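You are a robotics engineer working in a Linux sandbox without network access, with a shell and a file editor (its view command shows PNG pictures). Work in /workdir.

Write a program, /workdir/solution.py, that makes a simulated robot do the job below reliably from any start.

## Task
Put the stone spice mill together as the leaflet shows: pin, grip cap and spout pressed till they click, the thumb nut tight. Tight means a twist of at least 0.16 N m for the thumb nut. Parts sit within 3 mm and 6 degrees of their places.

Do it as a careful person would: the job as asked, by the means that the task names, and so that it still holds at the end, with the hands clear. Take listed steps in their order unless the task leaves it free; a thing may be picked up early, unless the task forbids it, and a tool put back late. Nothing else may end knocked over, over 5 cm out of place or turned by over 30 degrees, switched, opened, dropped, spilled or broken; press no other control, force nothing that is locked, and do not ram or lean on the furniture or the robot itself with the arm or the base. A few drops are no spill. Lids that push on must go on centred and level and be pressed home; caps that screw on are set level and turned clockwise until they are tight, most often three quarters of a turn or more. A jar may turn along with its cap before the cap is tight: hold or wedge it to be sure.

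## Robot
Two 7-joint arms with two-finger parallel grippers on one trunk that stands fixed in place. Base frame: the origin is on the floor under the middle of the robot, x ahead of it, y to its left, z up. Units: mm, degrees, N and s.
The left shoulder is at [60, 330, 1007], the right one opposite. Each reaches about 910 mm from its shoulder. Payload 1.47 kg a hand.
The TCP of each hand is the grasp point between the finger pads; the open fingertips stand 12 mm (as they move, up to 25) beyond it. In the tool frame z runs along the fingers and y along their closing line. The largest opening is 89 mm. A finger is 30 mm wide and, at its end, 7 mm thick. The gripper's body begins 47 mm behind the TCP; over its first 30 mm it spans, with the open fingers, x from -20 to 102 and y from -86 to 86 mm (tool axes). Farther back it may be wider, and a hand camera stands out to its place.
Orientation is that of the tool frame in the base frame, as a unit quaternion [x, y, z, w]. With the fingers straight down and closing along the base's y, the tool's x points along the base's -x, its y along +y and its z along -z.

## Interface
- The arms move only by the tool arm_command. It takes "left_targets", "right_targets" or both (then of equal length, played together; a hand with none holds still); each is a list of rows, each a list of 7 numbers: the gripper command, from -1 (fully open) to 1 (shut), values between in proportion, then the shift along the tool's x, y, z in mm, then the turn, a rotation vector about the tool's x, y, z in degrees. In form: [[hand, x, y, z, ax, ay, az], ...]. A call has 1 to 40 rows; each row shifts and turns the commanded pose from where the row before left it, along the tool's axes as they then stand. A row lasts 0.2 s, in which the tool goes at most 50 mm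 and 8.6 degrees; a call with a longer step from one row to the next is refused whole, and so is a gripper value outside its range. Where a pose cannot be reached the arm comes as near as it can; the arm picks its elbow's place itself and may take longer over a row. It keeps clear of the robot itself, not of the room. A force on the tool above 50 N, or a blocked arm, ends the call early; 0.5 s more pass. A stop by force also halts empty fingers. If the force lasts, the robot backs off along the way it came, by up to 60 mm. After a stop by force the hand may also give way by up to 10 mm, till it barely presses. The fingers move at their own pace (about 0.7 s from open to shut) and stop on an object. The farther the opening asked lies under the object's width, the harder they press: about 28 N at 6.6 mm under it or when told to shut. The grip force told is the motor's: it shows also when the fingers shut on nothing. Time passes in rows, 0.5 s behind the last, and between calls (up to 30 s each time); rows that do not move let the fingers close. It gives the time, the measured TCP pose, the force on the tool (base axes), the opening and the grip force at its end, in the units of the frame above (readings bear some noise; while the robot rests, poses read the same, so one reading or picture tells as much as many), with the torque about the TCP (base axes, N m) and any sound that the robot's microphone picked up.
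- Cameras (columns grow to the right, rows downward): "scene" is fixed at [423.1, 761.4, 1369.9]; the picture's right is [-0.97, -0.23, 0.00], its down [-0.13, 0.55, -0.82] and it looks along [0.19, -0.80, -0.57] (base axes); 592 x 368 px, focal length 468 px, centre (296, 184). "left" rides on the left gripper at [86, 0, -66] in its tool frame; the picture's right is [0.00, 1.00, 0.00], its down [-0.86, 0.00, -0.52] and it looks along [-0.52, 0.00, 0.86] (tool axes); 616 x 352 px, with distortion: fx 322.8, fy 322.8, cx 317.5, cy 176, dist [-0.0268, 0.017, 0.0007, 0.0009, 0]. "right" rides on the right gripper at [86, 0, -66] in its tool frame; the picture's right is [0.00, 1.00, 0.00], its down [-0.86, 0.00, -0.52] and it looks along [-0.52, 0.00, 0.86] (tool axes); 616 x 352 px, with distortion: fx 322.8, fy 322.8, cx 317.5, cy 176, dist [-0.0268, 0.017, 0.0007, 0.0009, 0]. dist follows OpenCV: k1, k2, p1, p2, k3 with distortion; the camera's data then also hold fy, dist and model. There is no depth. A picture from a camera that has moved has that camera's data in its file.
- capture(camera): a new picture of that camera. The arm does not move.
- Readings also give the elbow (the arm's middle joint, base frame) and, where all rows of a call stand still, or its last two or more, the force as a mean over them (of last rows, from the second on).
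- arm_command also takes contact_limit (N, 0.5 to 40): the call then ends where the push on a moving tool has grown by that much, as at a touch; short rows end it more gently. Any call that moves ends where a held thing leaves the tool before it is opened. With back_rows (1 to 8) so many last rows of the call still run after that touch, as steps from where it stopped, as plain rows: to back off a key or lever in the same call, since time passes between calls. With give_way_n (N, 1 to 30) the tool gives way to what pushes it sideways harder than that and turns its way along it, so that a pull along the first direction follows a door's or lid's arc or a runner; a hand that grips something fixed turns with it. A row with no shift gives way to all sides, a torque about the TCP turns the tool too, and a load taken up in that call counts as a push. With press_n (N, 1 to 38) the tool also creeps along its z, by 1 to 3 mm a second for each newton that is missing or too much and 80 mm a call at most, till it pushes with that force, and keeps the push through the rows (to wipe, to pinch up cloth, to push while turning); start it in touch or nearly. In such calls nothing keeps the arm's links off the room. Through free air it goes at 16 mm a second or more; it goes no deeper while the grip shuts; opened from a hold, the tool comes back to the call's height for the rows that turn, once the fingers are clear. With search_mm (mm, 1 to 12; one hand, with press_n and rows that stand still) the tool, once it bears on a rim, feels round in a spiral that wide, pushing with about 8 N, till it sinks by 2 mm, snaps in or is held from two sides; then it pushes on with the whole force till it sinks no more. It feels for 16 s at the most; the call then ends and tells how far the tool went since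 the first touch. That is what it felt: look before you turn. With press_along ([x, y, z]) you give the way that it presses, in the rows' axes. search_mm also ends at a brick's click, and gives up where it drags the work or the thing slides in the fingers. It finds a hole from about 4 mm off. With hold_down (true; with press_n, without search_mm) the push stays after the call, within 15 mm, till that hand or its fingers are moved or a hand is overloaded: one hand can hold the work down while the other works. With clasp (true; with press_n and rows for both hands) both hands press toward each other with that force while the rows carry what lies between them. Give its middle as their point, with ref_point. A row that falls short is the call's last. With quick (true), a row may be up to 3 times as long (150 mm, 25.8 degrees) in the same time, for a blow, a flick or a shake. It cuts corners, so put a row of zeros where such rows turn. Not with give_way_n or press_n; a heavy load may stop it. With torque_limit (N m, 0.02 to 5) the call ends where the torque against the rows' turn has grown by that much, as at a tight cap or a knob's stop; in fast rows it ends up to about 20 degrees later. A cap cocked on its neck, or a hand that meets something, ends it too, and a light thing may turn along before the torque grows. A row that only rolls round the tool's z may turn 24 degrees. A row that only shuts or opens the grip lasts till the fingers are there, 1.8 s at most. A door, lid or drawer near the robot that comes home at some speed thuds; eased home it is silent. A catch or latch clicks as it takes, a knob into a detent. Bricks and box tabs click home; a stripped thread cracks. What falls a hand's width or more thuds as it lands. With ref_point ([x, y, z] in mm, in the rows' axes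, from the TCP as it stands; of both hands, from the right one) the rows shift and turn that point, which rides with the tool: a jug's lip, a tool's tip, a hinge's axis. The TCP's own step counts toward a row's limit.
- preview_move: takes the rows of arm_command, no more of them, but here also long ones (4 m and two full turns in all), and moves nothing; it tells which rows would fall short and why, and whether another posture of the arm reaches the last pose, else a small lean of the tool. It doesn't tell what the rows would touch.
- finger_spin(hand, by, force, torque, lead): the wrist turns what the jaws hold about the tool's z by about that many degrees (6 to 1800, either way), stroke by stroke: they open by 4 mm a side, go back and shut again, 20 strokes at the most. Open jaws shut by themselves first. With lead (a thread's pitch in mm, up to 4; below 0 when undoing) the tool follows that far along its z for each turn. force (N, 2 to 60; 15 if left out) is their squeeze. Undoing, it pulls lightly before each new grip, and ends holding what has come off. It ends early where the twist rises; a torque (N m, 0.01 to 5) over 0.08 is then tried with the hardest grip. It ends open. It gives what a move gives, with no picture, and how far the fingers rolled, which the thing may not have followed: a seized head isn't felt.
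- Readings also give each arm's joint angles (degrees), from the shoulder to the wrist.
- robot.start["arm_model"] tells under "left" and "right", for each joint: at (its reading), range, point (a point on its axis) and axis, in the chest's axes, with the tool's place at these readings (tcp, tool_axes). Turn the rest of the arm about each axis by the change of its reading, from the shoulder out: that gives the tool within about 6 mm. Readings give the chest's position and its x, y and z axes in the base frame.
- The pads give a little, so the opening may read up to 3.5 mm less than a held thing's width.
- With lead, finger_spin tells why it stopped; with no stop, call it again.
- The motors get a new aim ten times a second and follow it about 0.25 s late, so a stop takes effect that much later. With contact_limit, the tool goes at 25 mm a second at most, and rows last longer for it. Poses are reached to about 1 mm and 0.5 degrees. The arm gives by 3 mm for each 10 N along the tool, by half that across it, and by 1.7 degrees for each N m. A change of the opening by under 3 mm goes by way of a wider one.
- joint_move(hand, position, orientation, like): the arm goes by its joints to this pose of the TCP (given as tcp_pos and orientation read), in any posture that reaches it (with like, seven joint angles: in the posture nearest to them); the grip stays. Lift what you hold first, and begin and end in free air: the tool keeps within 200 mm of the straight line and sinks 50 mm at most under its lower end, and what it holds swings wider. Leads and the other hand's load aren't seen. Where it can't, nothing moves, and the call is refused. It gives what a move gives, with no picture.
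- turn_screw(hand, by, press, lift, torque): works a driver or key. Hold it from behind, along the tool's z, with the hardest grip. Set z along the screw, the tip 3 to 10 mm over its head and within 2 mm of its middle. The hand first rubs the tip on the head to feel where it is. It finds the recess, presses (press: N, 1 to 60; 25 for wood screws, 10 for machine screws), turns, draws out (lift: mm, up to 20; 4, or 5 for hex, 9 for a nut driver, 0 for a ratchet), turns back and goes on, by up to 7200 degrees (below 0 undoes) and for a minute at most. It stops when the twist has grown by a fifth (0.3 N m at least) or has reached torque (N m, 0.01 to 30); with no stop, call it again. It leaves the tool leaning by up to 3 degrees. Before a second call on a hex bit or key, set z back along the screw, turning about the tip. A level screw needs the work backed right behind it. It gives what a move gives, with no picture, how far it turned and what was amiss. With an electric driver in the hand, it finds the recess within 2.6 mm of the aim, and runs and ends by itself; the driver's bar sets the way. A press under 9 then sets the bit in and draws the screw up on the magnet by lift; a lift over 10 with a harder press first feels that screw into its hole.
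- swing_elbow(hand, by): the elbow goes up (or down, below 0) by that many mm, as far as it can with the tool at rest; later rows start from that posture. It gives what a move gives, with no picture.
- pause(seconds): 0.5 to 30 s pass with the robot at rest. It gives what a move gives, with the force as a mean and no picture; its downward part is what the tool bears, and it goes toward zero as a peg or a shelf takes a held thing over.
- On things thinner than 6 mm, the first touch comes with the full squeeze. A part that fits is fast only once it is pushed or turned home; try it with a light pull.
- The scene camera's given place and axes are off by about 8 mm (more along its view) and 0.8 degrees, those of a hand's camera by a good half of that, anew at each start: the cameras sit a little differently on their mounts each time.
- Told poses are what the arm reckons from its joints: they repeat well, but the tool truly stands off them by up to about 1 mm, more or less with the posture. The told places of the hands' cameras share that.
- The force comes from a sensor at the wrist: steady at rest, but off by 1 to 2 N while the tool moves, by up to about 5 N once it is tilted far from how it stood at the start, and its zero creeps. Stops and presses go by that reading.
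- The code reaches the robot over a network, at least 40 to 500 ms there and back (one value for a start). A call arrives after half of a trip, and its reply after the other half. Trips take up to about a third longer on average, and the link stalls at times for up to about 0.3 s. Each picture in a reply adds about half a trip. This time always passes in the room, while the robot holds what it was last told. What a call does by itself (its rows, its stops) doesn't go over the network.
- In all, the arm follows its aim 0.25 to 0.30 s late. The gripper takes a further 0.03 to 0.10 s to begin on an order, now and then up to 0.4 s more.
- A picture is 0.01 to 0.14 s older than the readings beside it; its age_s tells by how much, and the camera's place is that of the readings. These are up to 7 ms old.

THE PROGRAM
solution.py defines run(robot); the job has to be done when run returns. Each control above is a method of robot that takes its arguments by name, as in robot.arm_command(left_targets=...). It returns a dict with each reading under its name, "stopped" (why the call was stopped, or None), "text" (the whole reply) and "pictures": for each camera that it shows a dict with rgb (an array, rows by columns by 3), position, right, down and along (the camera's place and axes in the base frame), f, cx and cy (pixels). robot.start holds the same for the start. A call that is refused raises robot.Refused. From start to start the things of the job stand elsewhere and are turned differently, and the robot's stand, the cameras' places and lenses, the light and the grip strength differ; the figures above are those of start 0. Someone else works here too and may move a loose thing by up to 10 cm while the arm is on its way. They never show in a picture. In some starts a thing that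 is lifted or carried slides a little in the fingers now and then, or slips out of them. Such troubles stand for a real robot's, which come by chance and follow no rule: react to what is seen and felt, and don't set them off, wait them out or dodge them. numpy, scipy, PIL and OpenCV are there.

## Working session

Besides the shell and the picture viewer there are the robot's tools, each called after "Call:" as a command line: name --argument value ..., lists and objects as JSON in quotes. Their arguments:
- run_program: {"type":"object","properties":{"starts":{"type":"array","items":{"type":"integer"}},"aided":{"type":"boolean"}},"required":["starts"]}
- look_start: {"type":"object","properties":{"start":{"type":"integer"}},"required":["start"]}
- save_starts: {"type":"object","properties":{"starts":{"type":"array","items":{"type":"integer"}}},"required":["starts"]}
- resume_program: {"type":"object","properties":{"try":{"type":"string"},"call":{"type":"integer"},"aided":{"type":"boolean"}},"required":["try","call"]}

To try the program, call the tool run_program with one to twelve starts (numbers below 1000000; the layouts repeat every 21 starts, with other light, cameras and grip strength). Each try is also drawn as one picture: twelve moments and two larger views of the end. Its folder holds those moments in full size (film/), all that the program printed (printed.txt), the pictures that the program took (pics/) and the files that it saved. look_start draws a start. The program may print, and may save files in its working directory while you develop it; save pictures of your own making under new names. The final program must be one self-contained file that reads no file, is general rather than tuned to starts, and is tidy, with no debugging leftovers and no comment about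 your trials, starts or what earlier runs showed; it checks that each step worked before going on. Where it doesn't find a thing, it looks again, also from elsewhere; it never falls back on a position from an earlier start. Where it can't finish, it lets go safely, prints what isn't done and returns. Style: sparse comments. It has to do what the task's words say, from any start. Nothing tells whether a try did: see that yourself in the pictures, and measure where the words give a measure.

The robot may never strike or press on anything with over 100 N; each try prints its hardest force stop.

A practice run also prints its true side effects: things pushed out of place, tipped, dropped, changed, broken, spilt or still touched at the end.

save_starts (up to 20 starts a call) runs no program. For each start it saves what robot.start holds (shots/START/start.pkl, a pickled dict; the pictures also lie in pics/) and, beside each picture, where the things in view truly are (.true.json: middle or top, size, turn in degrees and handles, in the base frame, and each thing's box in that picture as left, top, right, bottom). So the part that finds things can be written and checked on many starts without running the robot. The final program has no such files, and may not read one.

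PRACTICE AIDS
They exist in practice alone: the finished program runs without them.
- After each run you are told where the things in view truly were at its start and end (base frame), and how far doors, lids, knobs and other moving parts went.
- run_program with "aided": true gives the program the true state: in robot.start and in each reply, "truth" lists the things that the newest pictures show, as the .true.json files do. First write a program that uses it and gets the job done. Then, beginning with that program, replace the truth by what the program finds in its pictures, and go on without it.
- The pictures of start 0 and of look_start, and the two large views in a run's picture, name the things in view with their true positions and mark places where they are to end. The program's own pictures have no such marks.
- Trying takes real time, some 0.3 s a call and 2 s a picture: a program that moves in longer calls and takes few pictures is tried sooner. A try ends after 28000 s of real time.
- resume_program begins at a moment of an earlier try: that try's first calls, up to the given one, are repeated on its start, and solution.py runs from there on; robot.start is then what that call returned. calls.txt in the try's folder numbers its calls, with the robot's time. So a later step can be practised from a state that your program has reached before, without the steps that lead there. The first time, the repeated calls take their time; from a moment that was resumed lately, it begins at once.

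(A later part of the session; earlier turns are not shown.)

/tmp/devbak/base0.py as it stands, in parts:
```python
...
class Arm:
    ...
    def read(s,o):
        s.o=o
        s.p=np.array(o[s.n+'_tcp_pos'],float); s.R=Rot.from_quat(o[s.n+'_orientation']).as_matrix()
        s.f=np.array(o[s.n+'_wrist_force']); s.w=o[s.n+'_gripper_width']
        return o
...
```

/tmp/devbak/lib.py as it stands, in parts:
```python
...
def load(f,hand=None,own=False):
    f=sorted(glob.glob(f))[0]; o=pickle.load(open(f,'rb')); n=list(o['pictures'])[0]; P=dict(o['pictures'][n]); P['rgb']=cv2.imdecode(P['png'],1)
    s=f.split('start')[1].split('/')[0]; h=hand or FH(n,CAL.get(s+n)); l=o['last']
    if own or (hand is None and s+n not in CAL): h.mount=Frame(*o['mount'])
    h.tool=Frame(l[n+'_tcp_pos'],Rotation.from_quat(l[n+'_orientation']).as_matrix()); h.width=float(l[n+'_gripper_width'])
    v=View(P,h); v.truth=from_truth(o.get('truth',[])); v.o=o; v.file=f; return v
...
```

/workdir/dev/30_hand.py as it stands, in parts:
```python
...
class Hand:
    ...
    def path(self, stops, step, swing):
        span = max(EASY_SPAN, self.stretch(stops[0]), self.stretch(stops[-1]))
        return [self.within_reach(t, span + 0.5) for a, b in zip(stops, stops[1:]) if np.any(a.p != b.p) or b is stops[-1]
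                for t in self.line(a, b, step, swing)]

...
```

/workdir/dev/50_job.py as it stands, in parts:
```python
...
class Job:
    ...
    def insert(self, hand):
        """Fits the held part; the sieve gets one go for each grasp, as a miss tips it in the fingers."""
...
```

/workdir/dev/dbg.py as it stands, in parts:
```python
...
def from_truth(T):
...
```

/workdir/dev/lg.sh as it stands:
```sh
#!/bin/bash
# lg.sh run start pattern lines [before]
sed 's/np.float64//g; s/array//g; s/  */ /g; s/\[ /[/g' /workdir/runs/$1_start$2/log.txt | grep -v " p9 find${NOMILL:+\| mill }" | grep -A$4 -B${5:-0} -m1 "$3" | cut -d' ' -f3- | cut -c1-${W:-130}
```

```bash
cd /workdir/dev; NOMILL=1 W=170 ./lg.sh 027 96 "pick nut" 40 0; cat 22_shapes.py
```

```text
p29 pick nut [0.2 -1.1 0. ] 0.0 0.61 true[-0.9 0.1 -1.3]
p29 shut 27.5 [0.4 0.2 0.2] [0. -0.2 0.3]
p30 held nut [-0. 0. -0.6] 0.58 0.55 true[-0.2 0.9 -1.3] xy[0.3 -0.2] 0.57
p30 down nut [0.4 0. 2. ] [-0.6 0.1 0.1] False
p31 placed nut [0. 0. 1.6] 0.6 true[-1.2 -0. 0.4]
p31 strokes left 0 54 -56
p32 stroke 110 False 27.5 [-0.3 -0.7 0.3] [0.02 0.02 0. ]
p32 stroke 220 False 27.3 [-0.8 -2.4 0.1] [-0.11 0.15 0.01]
p32 stroke 331 False 27.9 [2.7 -3.4 0.5] [0. -0.06 0.01]
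p32 stroke 441 False 27.5 [-0.6 -1.7 0.3] [-0.08 0.06 -0.03]
p32 stroke 551 False 27.3 [1.8 -2.9 0.3] [-0.05 -0.02 0.01]
p32 stroke 662 False 27.9 [1.8 -3.1 0.2] [0. -0.06 0. ]
p32 stroke 772 False 27.5 [-1.3 -2.5 0.7] [-0.01 -0.01 0. ]
p32 stroke 883 False 27.3 [1.9 -2.8 -0.1] [0. -0.07 0. ]
p32 stroke 993 False 27.9 [2.4 -3.5 0.9] [0.04 -0.08 0.01]
p32 stroke 1104 False 27.9 [2.1 -2.7 0.1] [0.04 -0.07 0.01]
p32 stroke 1215 False 27.3 [2.1 -3.1 0.4] [-0.1 0.04 -0.01]
p32 stroke 1325 False 27.5 [-1.4 -2.5 0.3] [0.04 0.02 -0.01]
p32 stroke 1436 False 27.9 [1.9 -3. 0.7] [0.05 -0.08 0. ]
p32 stroke 1547 False 27.3 [1.5 -2.8 0.3] [0.04 -0.14 -0.01]
p32 stroke 1657 False 27.5 [2.3 -2.5 1.2] [0.03 -0.07 -0.01]
p32 stroke 1768 False 27.9 [1.4 -2.6 0.2] [0.03 -0.08 0.01]
p32 stroke 1879 False 27.3 [1.8 -3.1 0.1] [-0.08 -0.06 0. ]
p32 stroke 1990 False 27.5 [2. -2.7 0.3] [0.03 -0.12 0. ]
p32 stroke 2100 False 27.9 [-1. -2.4 0.5] [0.02 -0.03 0. ]
p32 stroke 2205 True 27.3 [0.4 -1.2 0.4] [0.06 -0.02 -0.05]
p32 tighten True 30.2 27.9 [0.2 -0.2 1.3] [0.01 -0.08 -0.05]
p32 tighten True 35.7 27.9 [0.1 -0.5 0.9] [0.09 -0.1 -0.04]
p32 tighten True 39.4 27.9 [0.2 -0.5 0.2] [0.03 -0.05 -0.04]
p32 tighten True 44.0 27.9 [0.1 -0.4 0.8] [0.05 -0.06 -0.04]
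p32 tighten True 47.0 27.5 [-0.2 -0.5 1. ] [0. -0.03 -0.05]
p32 tighten True 51.6 27.5 [-0.1 0. 0.9] [0.02 -0.04 -0.05]
p32 stroke 2257 True 27.5 [-0.1 0. 0.9] [0.02 -0.04 -0.05]
p33 fast True true[-0.7 -0.4 -6.5]
p33 plan leather 7.3 leather (('right', 0, 21, 0), 53) None False
p34 pick leather [-0.3 -0.4 0. ] 0.0 0.57 true[-0.8 -1.2 -1.3]
p34 shut 25.3 [0.3 -0. 0.6] [0.2 0. 0.1]
p35 held leather [-0. -0. 0.2] 0.45 0.42 true[-0.7 -0.9 -0.8] tilt1 xy[-0.1 -0.1] 0.49
p35 on bar -0.1 0.54 true[0.9 -1.8 -0.7] yaw0.5
p35 down leather [0.8 -0.3 0.3] [2.7 -0.9 1.1] False
p36 placed leather [0.9 -0.3 -2.4] 0.56 true[0.9 -1.4 -1.3]


TRAY = [(0, 0, [(0, 80), (85.8, 80), (85.8, 100), (82.6, 100), (82.6, 82), (0, 82)]),
        (0, 0, [(5.4, 82), (61.8, 82), (61.8, 101.6), (59.5, 103.6), (5.4, 103.6)])]
SHAPES = {
    "tray": Shape(*TRAY, step=5),
    "base": Shape(*TRAY, (-89.7, 159.6, -89.6, 89.6, 0, 16.5), tube(0, 60, 80, 16.5), tube(27.2, 30.4, 22.5, 16.5, 118),
                  tube(0, 2.2, 91, 82, 75.7, 9), tube(0, 2.2, 91, 82, 75.7, -9),
                  cuts=[(79.5, 90, -21, 21, 82, 110)], step=3),
    "leaflet": Shape((-210, 210, 0, 305, -2, 0), step=8),
    "rest": Shape((-95, 95, -20, 20, 0, 6), (-95, -55, -20, 20, 0, 26), (-11, 1, -20, 20, 0, 13), (54, 66, -20, 20, 0, 13),
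                  cuts=[tube(0, 5.5, 26, 5, -75)], step=3),
    "pin": Shape((0, 0, [(0, 0), (5, 0), (5, 62), (4, 62), (4, 75.5), (0, 76)])),
    "spacer": Shape(tube(5.9, 9.7, 15.7)),
    "stone": Shape((0, 0, [(19.9, 0), (59.8, 0), (59.8, 24), (58, 26.4), (19.9, 26.4)]), tube(0, 3.9, 96.5, 26, 0, -45),
                   cuts=[(-31.5, 31.5, -7.8, 7.8, 16, 30)], step=2),
    "bar": Shape((-29.9, 29.9, -7.2, 7.2, 0, 19.8), cuts=[tube(0, 5.5, 19.8)]),
    "steel": Shape(tube(6.2, 12.9, 3.7)),
    "nut": Shape((0, 0, [(4, 0), (9, 0), (9, 6.5), (13.4, 6.5), (13.4, 16.8), (0, 19), (0, 12), (4, 12)])),
    "leather": Shape(tube(4.8, 12.9, 4.7)),
    "grip": Shape((0, 0, [(5.6, 0), (10, 0), (10.9, 2), (10.9, 53), (10, 55), (5.6, 55)])),
    "cap": Shape((0, 0, [(4.3, 0), (10.8, 0), (10.9, 13.5), (6, 18.7), (0, 18.7), (0, 12), (4.3, 12)])),
    "cup": Shape((0, 0, [(0, 0), (25.7, 0), (25.9, 35.8), (23.8, 35.8), (23.8, 2.8), (0, 2.8)]), step=2),
    "sieve": Shape((0, 0, [(0, 0), (23, 0), (23, 6.6), (27.8, 6.6), (27.8, 20.7), (25.1, 20.7), (25.1, 8.8), (19.5, 8.8),
                           (19.5, 3.2), (0, 3.2)]), step=2),
    "spout": Shape((-24.5, 24.5, -19, 19, 0, 2.7), (-24.5, 24.5, 15.7, 19, 0, 18), (-24.5, 24.5, -19, -15.7, 0, 18),
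                   cuts=[tube(0, 3.2, 2.7, 0, -15.7, 9), tube(0, 3.2, 2.7, 0, -15.7, -9)]),
}

# Colours as they differ from the table's: ranges of hue and of chroma.
BRASS, WOOD, GREY = (59, 120, 0.25, 9), (45, 59, 0.36, 9), (10, 70, 0.12, 0.37)
TONES = {
    "tray": BRASS, "base": (27, 120, 0.4, 9), "leaflet": GREY, "rest": WOOD, "pin": GREY, "spacer": BRASS, "stone": GREY,
    "bar": WOOD, "steel": GREY, "nut": BRASS, "leather": (13, 32, 0.5, 9), "grip": WOOD, "cap": (-15, 17, 0.5, 9),
    "cup": GREY, "sieve": BRASS, "spout": BRASS, "plate": (27, 41, 0.42, 9), "table": (-999, 999, -1, 0.11),
}
FILLS = {"tray": 0.35, "base": 0.3, "leaflet": 0.5, "pin": 0.4, "spacer": 0.5, "steel": 0.45, "leather": 0.6, "cup": 0.45, "sieve": 0.5}
CRISPNESS = {"stone": 0.65}
APRON = np.array([(x, y, 16.5) for x in range(98, 156, 8) for y in range(-82, 83, 8) if np.hypot(x - 118, y) > 36])

# How a dropped part can lie: the turn that tips it, and the angle after which it looks the same.
ON_SIDE, UPSIDE_DOWN = (0, 90, 0), (180, 0, 0)
FLIPPABLE = ("spacer", "bar", "steel", "leather", "grip")
FALLS = {
    "pin": [(ON_SIDE, 360)], "spacer": [(ON_SIDE, 180)], "grip": [(ON_SIDE, 180)], "bar": [((90, 0, 0), 180)],
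    "spout": [(tip, 360) for tip in ((90, 0, 0), (-90, 0, 0), ON_SIDE, (0, -90, 0), UPSIDE_DOWN)],
    "nut": [(ON_SIDE, 360), (UPSIDE_DOWN, 1), ((0, 45, 0), 360)],
    **{name: [(ON_SIDE, 360), (UPSIDE_DOWN, 1)] for name in ("cap", "cup", "sieve")},
}


def keyhole(radius=19.8, half_width=7.55, half_length=30.75, height=25.9):
    """The outline of the stone's eye and slot: points, and normals that point into the stone."""
    gap = np.arcsin(half_width / radius) + 0.06
    half = [(radius * np.cos(a), radius * np.sin(a), np.cos(a), np.sin(a)) for a in np.linspace(gap, np.pi - gap, 22)]
    half += [(side * x, half_width, 0, 1) for side in (1, -1) for x in np.arange(19.5, half_length - 0.5, 0.7)]
    half += [(half_length, y, 1, 0) for y in np.arange(1 - half_width, half_width - 0.5, 1.2)]
    both = np.vstack([half, np.negative(half)])
    return np.insert(both[:, :2], 2, height, 1), np.insert(both[:, 2:], 2, 0, 1)


# Straight stretches of a finger's outline, from its pad's face and its tip.
FINGER_LINES = [
    ((15.6, 2, -1.4), (15.6, 6, -1.4)), ((15.76, 6.95, -5), (15.76, 6.95, -14)), ((7.7, 13.92, -10), (7.7, 13.92, -24)),
    ((-10, 0, -0.6), (10, 0, -0.6)), ((-14.8, 0.06, -5), (-14.8, 0.06, -22)),
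]
MOUNT = Frame([86, 0, -66], turn([0, -31.1, 0]) @ spin(90))
```

```bash
cd /workdir/dev; cat dbg.py lib.py; grep -n "SEATS" -A16 24_scene.py | head -40; grep -n "def strokes" -A28 40_plan.py
```

```text
import pickle as _pk, time as _tm
_N=[0]; _C=[0]; _TR={}; _T=[0.0]; _ON=[True]
_look=Hand.look
def _numbered(h):
    v=_look(h); v.shot=_N[0]-1; return v
Hand.look=_numbered
def NOTE(h,r): h.reply=r; _T[0]=r['time_s']
def TRACE(h, rows, opt):
    r=h.reply; _C[0]+=1
    extra=[l[:110] for l in r['text'].split('\n') if not l.startswith(('time_s','left_','right_','chest','left joints','right joints'))]
    opt={k:v for k,v in opt.items() if k!='press_along'}
    with open('trace.txt','a') as f:
        f.write(f"#{_C[0]} {r['time_s']:.1f} {h.name[0]} n{len(rows)} {opt} p{np.round(h.tool.p,1)} hd{h.tool.heading:.0f} ln{180-h.tool.tilt:.0f} miss{h.miss(h.aim):.1f} F{h.force} T{h.torque} w{h.width} g{r[h.name+'_grip_force']} q{h.joints.round().astype(int).tolist()} {extra}\n")
def LOG(*a):
    if not _ON[0]: return
    with open('trace.txt','a') as f: print('##',*a,file=f)
    with open('log.txt','a') as f: print(f'{_T[0]:.0f}s #{_C[0]} p{_N[0]-1}',*a,file=f)
NAMES={'spice mill base':'base','top millstone':'stone','brass spacer':'spacer','drive bar':'bar','steel washer':'steel','leather washer':'leather','mill grip':'grip','flour cup':'cup','flour sieve':'sieve','pivot pin':'pin','thumb nut':'nut','grip cap':'cap','flour spout':'spout','parts rest':'rest','spice mill leaflet':'leaflet'}
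def from_truth(T):
    out={}
    for t in T:
        n=NAMES.get(t['name'])
        if n:
            f=Frame([*t['centre'][:2],t['foot_top_z'][0]],spin(t['yaw']))
            if n=='base': f=f@Frame([-35,0,0])
            f.true_tilt=t.get('tilt'); f.mid=np.array(t['centre'],float); out[n]=f
    return out
def OFF(name,at):
    t=_TR.get(name)
    return '' if t is None else f'true{(t.p-at.p).round(1)}'+(f' yaw{wrap(t.yaw-at.yaw,KEYED[name]):.1f}' if name in KEYED else '')+(f' tilt{t.true_tilt}' if t.true_tilt else '')
def ERR(W): return {n:round(float(np.linalg.norm(_TR[n].p-a.p)),1) for n,a in W.things.items() if n in _TR and n!='leaflet'}
def SAVE(h,o):
    _C[0]+=1; _TR.update(from_truth(o.get('truth') or []))
    o=dict(o); o['mount']=(h.mount.p,h.mount.R); o['tint']=h.table_tint; W=h.world
    o['world']=({k:(f.p,f.R) for k,f in W.things.items()},W.corners,W.table_z,dict(W.carriers)); o['held']=h.part and (h.part,h.hold.p,h.hold.R)
    P=dict(o['pictures'][h.name]); P['png']=cv2.imencode('.png',P.pop('rgb'))[1]; o['pictures']={h.name:P}
    o['last']={k:v for k,v in h.reply.items() if k not in('pictures','truth')}
    _pk.dump(o,open(f'p{_N[0]:03d}.pkl','wb')); _N[0]+=1
def XY(view,name,held):
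    if name=='stone': f,q=fit_stone(view,held,4,6,())
    else: f=refine([view],name,held,[1.5,1.5,0,0,0,2*(name in KEYED)]); q=judge([view],name,f)[0]
    return f'xy{(f.p-held.p)[:2].round(1)} {q:.2f}'
def SHOT(v): return v.shot
def WHERE(job,name): return ''
def POSE(name,at):
    t=_TR.get(name)
    return '' if t is None or not hasattr(t,'mid') else f'true d{(t.mid-at@((SHAPES[name].low+SHAPES[name].high)/2)).round(1)} tilt{t.true_tilt}'
import os,glob,pickle,json,sys,time
_d=os.path.dirname(os.path.abspath(__file__))
for _f in sorted(glob.glob(_d+'/[0-9][0-9]_*.py')): exec(compile(open(_f).read(),_f,'exec'))
exec(open(_d+'/dbg.py').read())
from off import show
_ON[0]=False
np.set_printoptions(precision=2,suppress=True,linewidth=170)
NOMINAL=Frame([86,0,-66],Rotation.from_matrix(np.array([[0,1,0],[-0.8563,0,-0.5165],[-0.5165,0,0.8563]]).T).as_matrix())
BA=json.load(open(_d+'/ba.json'))
try: CAL=json.load(open(_d+'/cal.json'))
except Exception: CAL=BA
class FH:
    def __init__(s,name,cal=None):
        s.name=name; s.part=None; s.mount=NOMINAL if cal is None else NOMINAL@Frame(cal[3:6],turn(cal[:3]))
def load(f,hand=None,own=False):
    f=sorted(glob.glob(f))[0]; o=pickle.load(open(f,'rb')); n=list(o['pictures'])[0]; P=dict(o['pictures'][n]); P['rgb']=cv2.imdecode(P['png'],1)
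    s=f.split('start')[1].split('/')[0]; h=hand or FH(n,CAL.get(s+n)); l=o['last']
    if own or (hand is None and s+n not in CAL): h.mount=Frame(*o['mount'])
    h.tool=Frame(l[n+'_tcp_pos'],Rotation.from_quat(l[n+'_orientation']).as_matrix()); h.width=float(l[n+'_gripper_width'])
    v=View(P,h); v.truth=from_truth(o.get('truth',[])); v.o=o; v.file=f; return v
def draw(v,items,sc=2,box=None,gamma=.8):
    im=(255*(v.rgb[...,::-1]/255)**gamma).astype(np.uint8); uvs=[]
    for it in items:
        uvs.append(it if isinstance(it,np.ndarray) else v.project(it[1]@v.outline(*it)[0]))
    if box is None: x0,y0,x1,y1=0,0,*v.size
    else:
        c=np.vstack(uvs[:1]); c=(c.min(0)+c.max(0))/2 if len(c) else v.size/2
        x0,y0=np.clip(np.round(c-box).astype(int),0,np.maximum(v.size-2*box,0)); x1,y1=x0+2*box,y0+2*box
    im=cv2.resize(im[y0:y1,x0:x1],None,fx=sc,fy=sc,interpolation=cv2.INTER_CUBIC)
    for k,uv in enumerate(uvs):
        for u in np.round((uv-[x0,y0]+.5)*sc-.5).astype(int):
            if 0<=u[0]<im.shape[1]-1 and 0<=u[1]<im.shape[0]-1: im[u[1]:u[1]+2,u[0]:u[0]+2]=[(0,255,0),(255,0,255),(255,255,0),(0,0,255)][k%4]
    return im
def pic(run,s,k):
    """A saved picture of a job run, with the world as the program knew it."""
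    f=glob.glob(f'/workdir/runs/{run:03d}_start{s}/p{k:03d}.pkl')[0]; v=load(f,own=True); o=v.o; v.hand.table_tint=o['tint']
    th,c,z,car=o['world']; W=Scene(z); W.corners=c; W.things={n:Frame(*x) for n,x in th.items()}; W.carriers=dict(car)
    v.held=o['held'] and (o['held'][0],v.tool@Frame(*o['held'][1:])); return v,W
TR=_TR
256:        seat = name in SEATS and self.seat(name)
257-        return bool(seat) and at.tilt < 6 and np.linalg.norm(at.p - seat.p) < within
258-
259-    def locate(self, views, name, fallen=False, near=None):
260-        """Where a loose thing may be, and how sure that is; one that has fallen can be anywhere, any way up."""
261-        screens, fits = self.screens(name), []
262-        homes = [self.things["rest"] @ Frame(ON_REST[name])] if name in ON_REST and "rest" in self.things else []
263-        if not fallen:
264-            fits += [(0.5, home) for home in homes]
265:        elif name in SEATS and (seat := self.seat(name)) and np.linalg.norm((seat.p - self.last_seen.get(name, 0))[:2]) < 50:
266-            homes.append(seat)
267-        for home, view in product(homes, views):
268-            at = refine(views, name, self.track(view, name, home)[0], self.spreads(name, home), screens)
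269-            if np.linalg.norm(home.p - at.p) < 6:
270-                sure, lined = judge(views, name, at, screens)[0], np.median([scan(other, name, at, 1, screens)[0] for other in views])
271-                fits.append((min(1.2 * sure, 2 * lined) if fallen else 0.4 + sure, at))
272-        for floor in (self.table_z, None)[:1 + fallen]:
273-            if max((sure for sure, at in fits if not self.overlaps(name, at)), default=0) < 0.5:
274-                fits += self.candidates(views, name, postures(name, fallen), screens, floor, near, fallen)
275:        if near is not None and name in SEATS and name != "stone" and max(map(first, fits), default=0) < 0.62:
276-            fits += [(sure - 0.06, at) for _, rough in distinct(name, fits)[:3] for sure, at in settle(views, name, rough, screens)]
277-        return distinct(name, [(sure, at) for sure, at in fits if not self.overlaps(name, at)])
278-
279-    def note(self, views, name, at):
280-        """Enters a thing that was found, the plainest way up that it can be described."""
281-        if name in FLIPPABLE and at.tilt > 90:
282-            at = at @ Frame([0, 0, SHAPES[name].high[2]], turn(UPSIDE_DOWN))
283-        if at.tilt < 6:
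284-            at = Frame(at.p, spin(at.yaw))
285-            if KEYED.get(name) == 360:
286-                at = twist(views, name, at, self.screens(name))
287-        elif name == "pin":
288-            at = thread_end(views, at)
289-        aloft = (at @ SHAPES[name].points)[:, 2].min() - self.table_z
290-        self.put(name, at - aloft * (aloft < 3) * UP)
291-        self.carriers[name] = self.support(name, lambda z: at.p)[1] if at.tilt < 6 and at.p[2] > self.table_z + 3 else None
237:    def strokes(self, point):
238-        """The hand, lean and headings for the longest clockwise stroke on the nut."""
239-        solids, best = self.scene.solids(["nut"]), (np.inf,)
240-        for hand, lean in product(self.hands, range(0, 31, 6)):
241-            headings = hand.radial(point) + np.arange(130, -131, -5)
242-            strains = np.array([hand.strain(grasp_at(point, 27, h, lean), solids, 27 + ROOM_TO_RELEASE, 25) for h in headings])
243-            for a, b in combinations(range(len(headings)), 2):
244-                best = min(best, (strains[a:b + 1].max() + lean / 10 + 500 / (b - a), hand, lean, headings[a], headings[b]), key=first)
245-        if best[0] == np.inf:
246-            raise Trouble("no hand can turn the thumb nut")
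247-        return best[1:]
```

```bash
cd /workdir/dev; export OMP_NUM_THREADS=1; grep -n "^SEATS" -A18 *.py | head -30; cat > /tmp/n1.py <<'E'
import sys; sys.path.insert(0,'/workdir/dev')
from lib import *
import re
for d in sorted(glob.glob('/workdir/runs/02[67]_start*')):
    L=open(d+'/log.txt').read().split('\n')
    for i,l in enumerate(L):
        if ' placed nut' in l:
            k=int(l.split()[2][1:]); o=pickle.load(open(f'{d}/p{k:03d}.pkl','rb'))
            T={t['name']:t for t in o['truth']}
            n=T.get('thumb nut'); p=T.get('pivot pin'); b=from_truth(o['truth']).get('base')
            dn=[x for x in L[:i] if ' down nut' in x or ' felt' in x][-1].split(' ',3)[3]
            print(d[-12:],n and (n['centre'],n['foot_top_z'],n.get('tilt')),b and b.p.round(1),p and p['centre'],dn[:60])
E
python3 /tmp/n1.py
```

```text
10_geom.py:40:SEATS = {
10_geom.py-41-    "pin": ("base", (0, 0, 82), 22), "spacer": ("base", (0, 0, 104), 54), "stone": ("base", (0, 0, 104), 54),
10_geom.py-42-    "bar": ("base", (0, 0, 120), 38), "steel": ("base", (0, 0, 140), 18), "nut": ("base", (0, 0, 152), 6),
10_geom.py-43-    "leather": ("stone", (0, -45, 26.4), 71), "grip": ("stone", (0, -45, 31.2), 66), "cap": ("stone", (0, -45, 87), 10),
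10_geom.py-44-    "cup": ("base", (118, 0, 18), 5), "sieve": ("cup", (0, 0, 29.2), 7), "spout": ("base", (90, 0, 82), 18),
10_geom.py-45-}
10_geom.py-46-ON_REST = {"pin": (-75, 0, 5), "steel": (-5, 0, 13), "leather": (60, 0, 13)}
10_geom.py-47-KEYED = {"base": 360, "rest": 360, "stone": 360, "bar": 180, "spout": 360}
10_geom.py-48-TITLES = {
10_geom.py-49-    "pin": "pivot pin", "spacer": "brass spacer", "stone": "top stone", "bar": "drive bar", "steel": "steel washer",
10_geom.py-50-    "nut": "thumb nut", "leather": "leather washer", "grip": "mill grip", "cap": "grip cap", "cup": "flour cup",
10_geom.py-51-    "sieve": "flour sieve", "spout": "flour spout", "base": "mill", "rest": "parts rest", "leaflet": "leaflet",
10_geom.py-52-}
10_geom.py-53-
10_geom.py-54-# Ways to hold a part: its width, the place of the fingertips on it, the headings allowed, and a penalty.
10_geom.py-55-ANY, LENGTHWISE = None, (0, 180)
10_geom.py-56-HOLDS = {
10_geom.py-57-    "pin": [(10, (0, 0, 31), ANY, 0), (10, (0, 0, 45), ANY, 3)],
10_geom.py-58-    "spacer": [(19.5, (0, 0, 3.5), ANY, 0), (19.5, (0, 0, 9), ANY, 8)],
/026_start84 ([702.0, 79.0, 892.0], [882.0, 901.0], 0) [702.  79. 730.] [702.0, 79.0, 850.0]  down nut [-0.3  0.   0.6] [ 0.  -0.4 -0.2] False
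/026_start85 ([690.0, -8.0, 892.0], [882.0, 901.0], 0) [690.  -8. 730.] [690.0, -8.0, 850.0]  down nut [-0.6 -0.3 -0.5] [-0.4 -0.3  0.5] False
/026_start86 ([697.0, 100.0, 892.0], [882.0, 901.0], 0) [697.2 100.  730. ] [697.0, 100.0, 850.0]  felt [-1.3 -1.3  0.3] [0.  0.7 0.4] False
/026_start87 ([737.0, 93.0, 892.0], [882.0, 901.0], 0) [737.   93.2 730. ] [737.0, 93.0, 850.0]  down nut [ 0.4 -0.2  0.3] [-1.5  0.9  3.6] False
/026_start88 ([735.0, 29.0, 892.0], [882.0, 901.0], 0) [734.6  29.  730. ] [735.0, 29.0, 850.0]  down nut [-0.2 -0.3  2. ] [4.1 2.2 0.3] False
/026_start89 ([714.0, 97.0, 892.0], [882.0, 901.0], 0) [713.4  97.  730. ] [714.0, 97.0, 850.0]  down nut [ 0.1 -0.1  0.7] [0.  0.1 0.1] False
/026_start90 ([706.0, 50.0, 892.0], [882.0, 901.0], 0) [705.6  50.  730. ] [706.0, 50.0, 850.0]  down nut [0.2 0.  1.7] [ 0.1 -0.4  0.2] False
/026_start92 ([640.0, -2.0, 892.0], [882.0, 901.0], 0) [640.5  -2.1 730. ] [640.0, -2.0, 850.0]  down nut [ 0.5 -0.8  1.1] [-0.6  0.   0.3] False
/026_start93 ([685.0, 94.0, 892.0], [882.0, 901.0], 0) [685.  94. 730.] [685.0, 94.0, 850.0]  down nut [-0.5 -0.   0.1] [ 0.1 -0.1  0.7] False
/026_start94 ([633.0, 48.0, 892.0], [882.0, 901.0], 0) [633.5  48.  730. ] [633.0, 48.0, 850.0]  down nut [ 0.4 -0.4  0.6] [-0.8 -1.6  3.1] False
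/026_start95 ([703.0, -73.0, 892.0], [882.0, 901.0], 0) [703.2 -73.  730. ] [703.0, -73.0, 850.0]  down nut [ 0.3 -0.4 -1.1] [-2.1 -2.5  2.4] False
027_start100 ([690.0, 142.0, 892.0], [882.0, 901.0], 0) [690. 142. 730.] [690.0, 142.0, 850.0]  down nut [-0.3 -0.7  0.7] [0.  0.  0.5] False
027_start101 ([743.0, 97.0, 892.0], [882.0, 901.0], 0) [743.   96.4 730. ] [743.0, 97.0, 850.0]  down nut [ 0.4 -0.   0.5] [0.  0.1 0.4] False
027_start102 ([664.0, 38.0, 892.0], [882.0, 901.0], 0) [664.6  38.  730. ] [664.0, 38.0, 850.0]  down nut [-0.4 -0.3  0. ] [ 0.  -1.1  3.2] False
027_start103 ([692.0, 28.0, 892.0], [882.0, 901.0], 0) [692.2  28.  730. ] [692.0, 28.0, 850.0]  down nut [-0.6 -0.5  0.8] [-1.3 -1.5  3.6] False
027_start104 ([711.0, 30.0, 892.0], [882.0, 901.0], 0) [710.4  30.  730. ] [711.0, 30.0, 850.0]  down nut [ 0.2 -0.2  0.3] [ 0.3 -1.3  1.4] False
/027_start73 ([632.0, 49.0, 892.0], [882.0, 902.0], 1) [632.5  48.  730. ] [632.0, 48.0, 850.0]  felt [-1.2  1.8  1.5] [ 2.9 -3.5  7.8] False
/027_start78 ([693.0, 88.0, 892.0], [882.0, 901.0], 0) [693.2  88.  730. ] [693.0, 88.0, 850.0]  down nut [-0.4 -0.3  0.4] [-0.9  0.3 -0.6] False
/027_start91 ([720.0, 92.0, 892.0], [882.0, 901.0], 0) [720.4  92.  730. ] [720.0, 92.0, 850.0]  down nut [ 0.  -0.6  1.2] [-0.1 -0.4  0.8] False
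/027_start96 ([700.0, 79.0, 892.0], [882.0, 901.0], 0) [700.2  79.  730. ] [700.0, 79.0, 850.0]  down nut [0.4 0.  2. ] [-0.6  0.1  0.1] False
/027_start97 ([703.0, 34.0, 892.0], [882.0, 901.0], 0) [703.2  34.  730. ] [703.0, 34.0, 850.0]  felt [-0.8 -0.2 -0.1] [-0.2 -0.2  0.6] False
/027_start98 ([698.0, 55.0, 892.0], [882.0, 901.0], 0) [697.3  55.8 730. ] [698.0, 55.0, 850.0]  down nut [ 0.1 -0.4  1.2] [2.3 1.4 0.5] False
/027_start99 ([693.0, 88.0, 892.0], [882.0, 901.0], 0) [693.2  88.  730. ] [693.0, 88.0, 850.0]  down nut [-0.4 -0.2  0.1] [ 0.  -0.6  0.5] False
```

```bash
cd /workdir/dev; cat build.sh; cat ex6.py; sed -n 108,128p ../runs/027_start73/calls.txt | cut -c1-200; grep -n "^#11[0-9] \|^#12[0-4] " ../runs/027_start73/trace.txt | cut -c1-330
```

```text
#!/bin/bash
cd /workdir/dev; cat [0-9][0-9]_*.py dbg.py $1 > ../solution.py; python3 -m py_compile ../solution.py && python3 -m pyflakes ../solution.py 2>/dev/null | head

def run(robot):
    W=Scene(730); H=[Hand(robot,n,W) for n in ('left','right')]
    for h in H:
        g=Frame([350,h.side*400,1030],attitude(0,10))
        r=robot.joint_move(hand=h.name,position=g.p.tolist(),orientation=Rotation.from_matrix(g.R).as_quat().tolist(),like=[14*h.side,-46,0,146,0,70,14*h.side])
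        h.note(r); LOG('jm',h.tool.p-g.p,h.miss(g),h.joints,r['text'][-200:].replace('\n',' ')); h.aim=h.tool
    h=H[0]; base=Frame([650,200,980],attitude(-20,20)); h.move(base,40,rest=2)
    rng=np.random.default_rng(1)
    def raw(g,**o):
        a=h.aim; rows=[]; 
        for t in h.line(a,g,15):
            rows.append([-1.,*(a.R.T@(t.p-a.p)),*turn_of(a.R.T@t.R)]); a=t
        h.note(robot.arm_command(left_targets=[list(map(float,r)) for r in rows+[[-1]+STILL]*2],**o)); h.aim=g
        return (h.tool.p-g.p).round(1),turn_of(h.tool.R@g.R.T).round(2)
    for sync in (0,1):
      for size in (1,40):
        for k in range(9):
            if sync: h.aim=h.tool
            LOG('sync',sync,'size',size,*raw(base+size*(-1)**k*np.array([.3,.3,.8])))
    for k in range(6):
        h.aim=h.tool; LOG('contact',*raw(base+20*(-1)**k*UP,contact_limit=5))
108 359.4 s arm_command
109 368.0 s arm_command
110 369.9 s arm_command
111 371.7 s arm_command
112 372.0 s capture
113 374.3 s arm_command
114 393.0 s arm_command
115 395.5 s arm_command
116 395.9 s capture
117 401.8 s arm_command
118 403.6 s joint_move
119 408.3 s arm_command
120 408.7 s capture
121 412.0 s arm_command
122 416.5 s arm_command
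123 419.6 s arm_command
124 424.1 s arm_command
125 427.3 s arm_command
126 431.8 s arm_command
127 434.9 s arm_command
128 439.4 s arm_command
158:#110 369.9 r n5 {} p[632.3  48.2 941.9] hd35 ln26 miss0.8 F[-0.1 -0.3 -1.1] T[ 0.05 -0.01  0.  ] w26.9 g27.8 q[47, 28, -16, 95, 14, 33, -10] ['heard: pop']
159:#111 371.7 r n4 {} p[631.2  47.6 941.9] hd34 ln28 miss1.1 F[-0.4 -0.3 -0.9] T[-0.04  0.03 -0.01] w26.9 g27.6 q[48, 26, -16, 98, 14, 29, -10] []
162:#113 374.3 r n14 {'contact_limit': 5} p[631.5  47.8 937.9] hd34 ln28 miss26.5 F[ 0.  -0.3 -1.4] T[ 0.05 -0.02  0.  ] w26.9 g27.8 q[48, 27, -16, 98, 14, 28, -10] ['stopped in row 5 (right hand): the force on the tool changed by as much as was asked; the commanded pose now l']
164:#114 393.0 r n5 {'press_n': 8, 'search_mm': 4} p[629.7  48.9 915.7] hd34 ln29 miss23.6 F[ 2.9 -3.5  7.8] T[-0.33 -0.21 -0.04] w26.9 g27.8 q[47, 28, -15, 101, 13, 24, -9] ['the right tool went since the first touch: [-2.1, 1.2, -1.3]']
166:#115 395.5 r n7 {} p[625.2  52.2 938.8] hd34 ln28 miss10.8 F[ 0.   0.1 -0.2] T[ 0.01 -0.03 -0.03] w37.7 g0.0 q[47, 26, -15, 99, 12, 28, -8] []
170:#117 401.8 r n20 {} p[ 349.2 -399.7 1028.9] hd0 ln10 miss2.0 F[ 0.3  0.2 -0.3] T[-0.03  0.02 -0.02] w37.7 g0.1 q[23, -52, -27, 145, -23, 74, 8] []
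171:#118 403.6 r n0 {'joint_move': 1} p[ 350.  -399.9 1030.6] hd0 ln10 miss2.0 F[-0.2  0.2 -0.2] T[-0.03 -0.04 -0.03] w37.7 g0.0 q[-13, -45, -2, 146, 1, 69, -15] []
172:#119 408.3 l n19 {} p[634.1  48.8 935.8] hd69 ln0 miss1.9 F[-0.5 -0.3  0.5] T[ 0.05 -0.08 -0.02] w36.0 g0.0 q[9, 38, 26, 72, -16, 74, 104] []
174:#121 412.0 l n10 {'contact_limit': 5} p[631.9  46.8 910.6] hd69 ln0 miss0.7 F[-0.9 -0.4  0.2] T[ 0.06 -0.14 -0.01] w36.0 g0.1 q[8, 39, 28, 75, -18, 70, 105] []
175:#122 416.5 l n17 {'torque_limit': 0.15} p[632.2  47.6 911.1] hd-41 ln0 miss0.9 F[-0.2  1.4  0.2] T[ 0.09 -0.15 -0.02] w27.5 g13.5 q[-3, 44, 45, 74, -31, 74, 1] []
177:#123 419.6 l n10 {'quick': True} p[631.8  47.6 911.5] hd69 ln0 miss1.1 F[-0.4 -0.3  0.2] T[ 0.05 -0.07 -0.02] w36.0 g0.1 q[8, 39, 28, 75, -18, 70, 105] []
178:#124 424.1 l n17 {'torque_limit': 0.15} p[631.8  47.4 911.5] hd-41 ln0 miss1.2 F[-0.4  0.2  0.5] T[ 0.03 -0.1  -0.02] w27.5 g14.0 q[-3, 44, 45, 74, -31, 74, 1] []
```

```bash
cd /workdir/dev; export OMP_NUM_THREADS=1; cat > /tmp/n2.py <<'E'
import sys; sys.path.insert(0,'/workdir/dev')
from lib import *
d='/workdir/runs/027_start73'
for f in sorted(glob.glob(d+'/p0[3-6]*.pkl')):
    o=pickle.load(open(f,'rb')); T={t['name']:t for t in o['truth']}
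    n=T.get('thumb nut'); p=T.get('pivot pin')
    print(f[-8:],n and (n['centre'],n['foot_top_z'],n.get('tilt'),n['yaw']),p and p['centre'],[ (k,T[k]['centre'],T[k]['foot_top_z']) for k in ('steel washer',) if k in T])
print(n)
E
python3 /tmp/n2.py
```

```text
p030.pkl ([808.0, -171.0, 739.0], [730.0, 749.0], 0, 6.0) [632.0, 48.0, 850.0] [('steel washer', [632.0, 46.0, 911.0], [908.0, 913.0])]
p031.pkl ([808.0, -171.0, 739.0], [730.0, 749.0], 0, 6.0) [632.0, 48.0, 850.0] [('steel washer', [632.0, 48.0, 872.0], [870.0, 874.0])]
p032.pkl ([808.0, -171.0, 739.0], [730.0, 749.0], 0, 6.0) [632.0, 48.0, 850.0] [('steel washer', [632.0, 48.0, 872.0], [870.0, 874.0])]
p033.pkl ([632.0, 47.0, 916.0], [907.0, 926.0], 1, 50.0) [632.0, 48.0, 850.0] [('steel washer', [632.0, 48.0, 872.0], [870.0, 874.0])]
p034.pkl ([632.0, 48.0, 917.0], [907.0, 927.0], 2, 49.0) [633.0, 49.0, 875.0] [('steel washer', [633.0, 49.0, 872.0], [870.0, 874.0])]
p035.pkl ([632.0, 49.0, 892.0], [882.0, 902.0], 1, 48.0) [632.0, 48.0, 850.0] [('steel washer', [632.0, 49.0, 872.0], [870.0, 874.0])]
p036.pkl ([632.0, 49.0, 892.0], [882.0, 902.0], 1, 48.0) [632.0, 48.0, 850.0] [('steel washer', [632.0, 49.0, 872.0], [870.0, 874.0])]
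p037.pkl ([632.0, 48.0, 892.0], [882.0, 901.0], 0, 23.0) [632.0, 48.0, 850.0] [('steel washer', [632.0, 47.0, 872.0], [870.0, 874.0])]
p038.pkl ([632.0, 48.0, 892.0], [882.0, 901.0], 0, 23.0) [632.0, 48.0, 850.0] [('steel washer', [632.0, 47.0, 872.0], [870.0, 874.0])]
p039.pkl ([632.0, 48.0, 892.0], [882.0, 901.0], 0, 23.0) [632.0, 48.0, 850.0] [('steel washer', [632.0, 47.0, 872.0], [870.0, 874.0])]
p040.pkl ([632.0, 48.0, 892.0], [882.0, 901.0], 0, -8.0) [632.0, 48.0, 850.0] [('steel washer', [632.0, 48.0, 872.0], [870.0, 874.0])]
p041.pkl ([632.0, 48.0, 892.0], [882.0, 901.0], 0, -8.0) [632.0, 48.0, 850.0] [('steel washer', [632.0, 48.0, 872.0], [870.0, 874.0])]
p042.pkl ([632.0, 48.0, 892.0], [882.0, 901.0], 0, -8.0) [632.0, 48.0, 850.0] [('steel washer', [632.0, 48.0, 872.0], [870.0, 874.0])]
p043.pkl ([632.0, 49.0, 893.0], [883.0, 903.0], 1, -14.0) [632.0, 48.0, 851.0] [('steel washer', [632.0, 49.0, 872.0], [870.0, 874.0])]
p044.pkl ([632.0, 49.0, 893.0], [883.0, 903.0], 1, -14.0) [632.0, 48.0, 851.0] [('steel washer', [632.0, 49.0, 872.0], [870.0, 874.0])]
p045.pkl ([632.0, 49.0, 893.0], [883.0, 903.0], 1, -14.0) [632.0, 48.0, 851.0] [('steel washer', [632.0, 49.0, 872.0], [870.0, 874.0])]
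p046.pkl ([632.0, 48.0, 893.0], [883.0, 902.0], 0, -9.0) [632.0, 48.0, 851.0] [('steel washer', [632.0, 47.0, 872.0], [870.0, 874.0])]
p047.pkl ([632.0, 48.0, 893.0], [883.0, 902.0], 0, -9.0) [632.0, 48.0, 851.0] [('steel washer', [632.0, 47.0, 872.0], [870.0, 874.0])]
p048.pkl ([632.0, 48.0, 893.0], [883.0, 902.0], 0, -9.0) [632.0, 48.0, 851.0] [('steel washer', [632.0, 47.0, 872.0], [870.0, 874.0])]
p049.pkl ([632.0, 48.0, 893.0], [883.0, 903.0], 0, -4.0) [632.0, 48.0, 851.0] [('steel washer', [632.0, 48.0, 872.0], [870.0, 874.0])]
p050.pkl ([632.0, 48.0, 893.0], [883.0, 903.0], 0, -4.0) [632.0, 48.0, 851.0] [('steel washer', [632.0, 48.0, 872.0], [870.0, 874.0])]
p051.pkl ([632.0, 48.0, 893.0], [883.0, 903.0], 0, -4.0) [632.0, 48.0, 851.0] [('steel washer', [632.0, 48.0, 872.0], [870.0, 874.0])]
p052.pkl ([632.0, 48.0, 893.0], [883.0, 902.0], 0, -11.0) [632.0, 48.0, 851.0] [('steel washer', [632.0, 48.0, 872.0], [870.0, 874.0])]
p053.pkl ([632.0, 48.0, 893.0], [883.0, 902.0], 0, -11.0) [632.0, 48.0, 851.0] [('steel washer', [632.0, 48.0, 872.0], [870.0, 874.0])]
p054.pkl ([632.0, 48.0, 893.0], [883.0, 902.0], 0, -11.0) [632.0, 48.0, 851.0] [('steel washer', [632.0, 48.0, 872.0], [870.0, 874.0])]
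p055.pkl ([633.0, 48.0, 893.0], [883.0, 902.0], 0, -90.0) [633.0, 48.0, 851.0] [('steel washer', [632.0, 48.0, 872.0], [870.0, 874.0])]
p056.pkl ([633.0, 48.0, 893.0], [883.0, 902.0], 0, -90.0) [633.0, 48.0, 851.0] [('steel washer', [632.0, 48.0, 872.0], [870.0, 874.0])]
p057.pkl ([633.0, 48.0, 893.0], [883.0, 902.0], 0, -90.0) [633.0, 48.0, 851.0] [('steel washer', [632.0, 48.0, 872.0], [870.0, 874.0])]
p058.pkl ([632.0, 48.0, 893.0], [883.0, 903.0], 1, -56.0) [632.0, 48.0, 851.0] [('steel washer', [632.0, 48.0, 872.0], [870.0, 874.0])]
p059.pkl ([632.0, 48.0, 893.0], [883.0, 903.0], 1, -56.0) [632.0, 48.0, 851.0] [('steel washer', [632.0, 48.0, 872.0], [870.0, 874.0])]
p060.pkl ([632.0, 48.0, 893.0], [883.0, 903.0], 1, -56.0) [632.0, 48.0, 851.0] [('steel washer', [632.0, 48.0, 872.0], [870.0, 874.0])]
p061.pkl ([633.0, 48.0, 893.0], [883.0, 902.0], 0, -146.0) [632.0, 48.0, 851.0] [('steel washer', [632.0, 48.0, 872.0], [870.0, 874.0])]
p062.pkl ([633.0, 48.0, 893.0], [883.0, 902.0], 0, -146.0) [632.0, 48.0, 851.0] [('steel washer', [632.0, 48.0, 872.0], [870.0, 874.0])]
p063.pkl ([633.0, 48.0, 893.0], [883.0, 902.0], 0, -146.0) [632.0, 48.0, 851.0] [('steel washer', [632.0, 48.0, 872.0], [870.0, 874.0])]
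p064.pkl ([632.0, 48.0, 893.0], [883.0, 902.0], 0, 133.0) [632.0, 48.0, 851.0] [('steel washer', [632.0, 48.0, 872.0], [870.0, 874.0])]
{'name': 'thumb nut', 'centre': [632.0, 48.0, 893.0], 'size': [28.0, 28.0, 19.0], 'yaw': 133.0, 'tilt': 0, 'foot_top_z': [883.0, 902.0]}
```

```bash
cd /workdir/runs; grep -l "heard.*pop" */trace.txt; grep -h -o "heard: [a-z ,]*" */trace.txt | sort | uniq -c; grep -h " down nut" 01[6-9]*/log.txt 02*/log.txt | sed 's/.*down nut//; s/\[/ /g; s/\]/ /g' | awk '{print $3}' | sort -n | tr '\n' ' '; echo; grep -A3 " down nut" 01[6-9]*/log.txt 02*/log.txt | grep -B1 " felt" | cut -c1-130 | head -60
```

```text
027_start73/trace.txt
      1 heard: pop
    272 heard: snap
     18 heard: thud
      3 heard: thud, thud
-1.5 -1.1 -0.7 -0.6 -0.5 -0.4 -0.2 -0.1 0. 0. 0. 0.1 0.1 0.1 0.1 0.1 0.1 0.1 0.2 0.2 0.2 0.3 0.3 0.3 0.3 0.4 0.4 0.4 0.5 0.5 0.6 0.6 0.6 0.6 0.7 0.7 0.7 0.7 0.7 0.7 0.7 0.7 0.7 0.8 0.8 0.8 0.8 0.8 0.8 1. 1. 1. 1. 1.1 1.1 1.1 1.1 1.2 1.2 1.2 1.2 1.2 1.2 1.2 1.3 1.4 1.4 1.4 1.4 1.5 1.5 1.6 1.6 1.7 1.9 2. 2. 2.5 2.7 2.9 2.9 3.2 3.3 3.6 3.7 3.7 4.1 4.5 4.5 4.7 4.8 4.8 4.8 4.9 4.9 5. 5.3 5.4 5.4 5.5 5.5 5.6 5.6 5.8 5.9 6.8 23.7 
017_start0/log.txt:301s #93 p29  down nut [0.5 0.  4.8] [-2.4 -0.3 -0.6] False
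017_start0/log.txt-308s #94 p29  felt [ 0.  -0.1  0.2] [-1.2 -0.4 -0.1] False
--
018_start18/log.txt:808s #298 p105  down nut [0.5 0.1 4.1] [-1.6 -1.3 -1.7] False
018_start18/log.txt-814s #299 p105  felt [ 0.4  0.1 -0.6] [-2.1 -2.3 -0.7] False
--
018_start7/log.txt:1514s #451 p164  down nut [0.6 0.1 4.7] [-0.1  0.8  1. ] False
018_start7/log.txt-1532s #452 p164  felt [0.2 0.7 4.5] [-0.1  0.6  8.2] False
018_start7/log.txt-1548s #453 p164  felt [-0.3  1.1  4.5] [-0.4  0.2  8.2] False
018_start7/log.txt-1565s #454 p164  felt [-0.6  1.9  4.6] [0. 0. 8.] False
--
018_start7/log.txt:1572s #458 p165  down nut [-0.2  0.2  4.9] [-0.2  0.8  1. ] False
018_start7/log.txt-1589s #459 p165  felt [-0.1  0.7  4.8] [-0.1  0.6  7.1] False
018_start7/log.txt-1606s #460 p165  felt [-0.5  1.2  4.6] [ 0.4 -0.1  7. ] False
018_start7/log.txt-1623s #461 p165  felt [-1.   1.6  4.8] [ 0.3 -0.1  7. ] False
--
018_start7/log.txt:1690s #486 p172  down nut [ 0.3 -0.6  5.6] [-0.4  0.4  1.1] False
018_start7/log.txt-1708s #487 p172  felt [-0.5 -0.3  5.4] [-0.2  0.4  8.1] False
018_start7/log.txt-1725s #488 p172  felt [-1.2 -0.   5.3] [-0.2  0.6  7.7] False
018_start7/log.txt-1742s #489 p172  felt [-1.1  1.1  5.6] [-0.2 -0.2  8.1] False
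--
018_start7/log.txt:1748s #493 p173  down nut [-0.5  0.3  5.4] [-0.2  0.7  1. ] False
018_start7/log.txt-1765s #494 p173  felt [0.  0.1 5.2] [-0.2  0.6  8. ] False
018_start7/log.txt-1782s #495 p173  felt [-0.2  1.3  5.3] [0.  0.1 8. ] False
018_start7/log.txt-1799s #496 p173  felt [-1.5  2.   5.3] [ 0.7 -0.3  6.4] False
--
018_start7/log.txt:1858s #519 p180  down nut [ 0.9 -0.6  5.3] [-0.2  0.8  0.9] False
018_start7/log.txt-1875s #520 p180  felt [-0.5  2.1  3.9] [-2.   0.3  8.1] False
018_start7/log.txt-1892s #521 p180  felt [-0.4  2.6  3.8] [-0.2  0.3  8.5] False
018_start7/log.txt-1909s #522 p180  felt [-1.   3.7  3.8] [ 0.2 -0.3  7.7] False
--
018_start7/log.txt:1916s #526 p181  down nut [-0.  -0.1  4.9] [-0.1  0.7  1.2] False
018_start7/log.txt-1933s #527 p181  felt [ 1.7 -0.8  3.4] [-0.2  0.8  7.5] False
018_start7/log.txt-1950s #528 p181  felt [1.6 0.5 3.4] [-0.2  0.4  7.4] False
018_start7/log.txt-1967s #529 p181  felt [0.4 0.9 3.5] [0.8 0.7 7.6] False
--
018_start7/log.txt:2022s #551 p188  down nut [0.5 0.2 5.8] [-0.2  0.7  1.4] False
018_start7/log.txt-2039s #552 p188  felt [-0.1  0.1  5.5] [0.1 0.7 8.3] False
018_start7/log.txt-2056s #553 p188  felt [-1.   0.9  5.5] [ 0.9 -0.2  7.9] False
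018_start7/log.txt-2073s #554 p188  felt [-1.7  1.8  5.5] [0.  0.3 8.2] False
--
018_start7/log.txt:2079s #558 p189  down nut [ 0.2 -0.3  6.8] [-0.2  1.2  1.5] False
018_start7/log.txt-2096s #559 p189  felt [ 0.7 -0.4  5.4] [-0.5  0.8  7.7] False
018_start7/log.txt-2113s #560 p189  felt [0.8 0.7 5.5] [-0.2  0.8  8.7] False
018_start7/log.txt-2130s #561 p189  felt [0.8 2.1 5.5] [-0.3  1.5  8.5] False
--
018_start7/log.txt:2194s #584 p196  down nut [-0.1 -0.1  5.6] [-0.4  1.5  1.8] False
018_start7/log.txt-2212s #585 p196  felt [0.1 0.1 5.4] [-0.2  0.9  8.4] False
018_start7/log.txt-2228s #586 p196  felt [0.2 0.8 5.3] [-0.2  1.1  8. ] False
018_start7/log.txt-2245s #587 p196  felt [-0.2  1.9  5.3] [0.4 0.3 8.3] False
--
018_start7/log.txt:2252s #591 p197  down nut [ 0.3 -0.1  5.4] [-0.2  1.1  1.5] False
018_start7/log.txt-2269s #592 p197  felt [0.5 0.7 5.2] [-0.3  0.9  8.2] False
018_start7/log.txt-2286s #593 p197  felt [0.  0.7 5.2] [-0.2  1.3  8.3] False
018_start7/log.txt-2303s #594 p197  felt [-0.1  1.8  5.2] [0.  0.7 8.2] False
--
018_start7/log.txt:2366s #617 p204  down nut [ 0.6 -0.4  4.8] [0.  1.5 1.3] False
018_start7/log.txt-2383s #618 p204  felt [ 0.6 -0.3  3.3] [-0.1  1.3  7.7] False
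018_start7/log.txt-2400s #619 p204  felt [0.4 0.1 3.2] [-0.1  1.2  8.2] False
018_start7/log.txt-2417s #620 p204  felt [0.8 1.6 3.5] [-0.3  1.1  7.5] False
```

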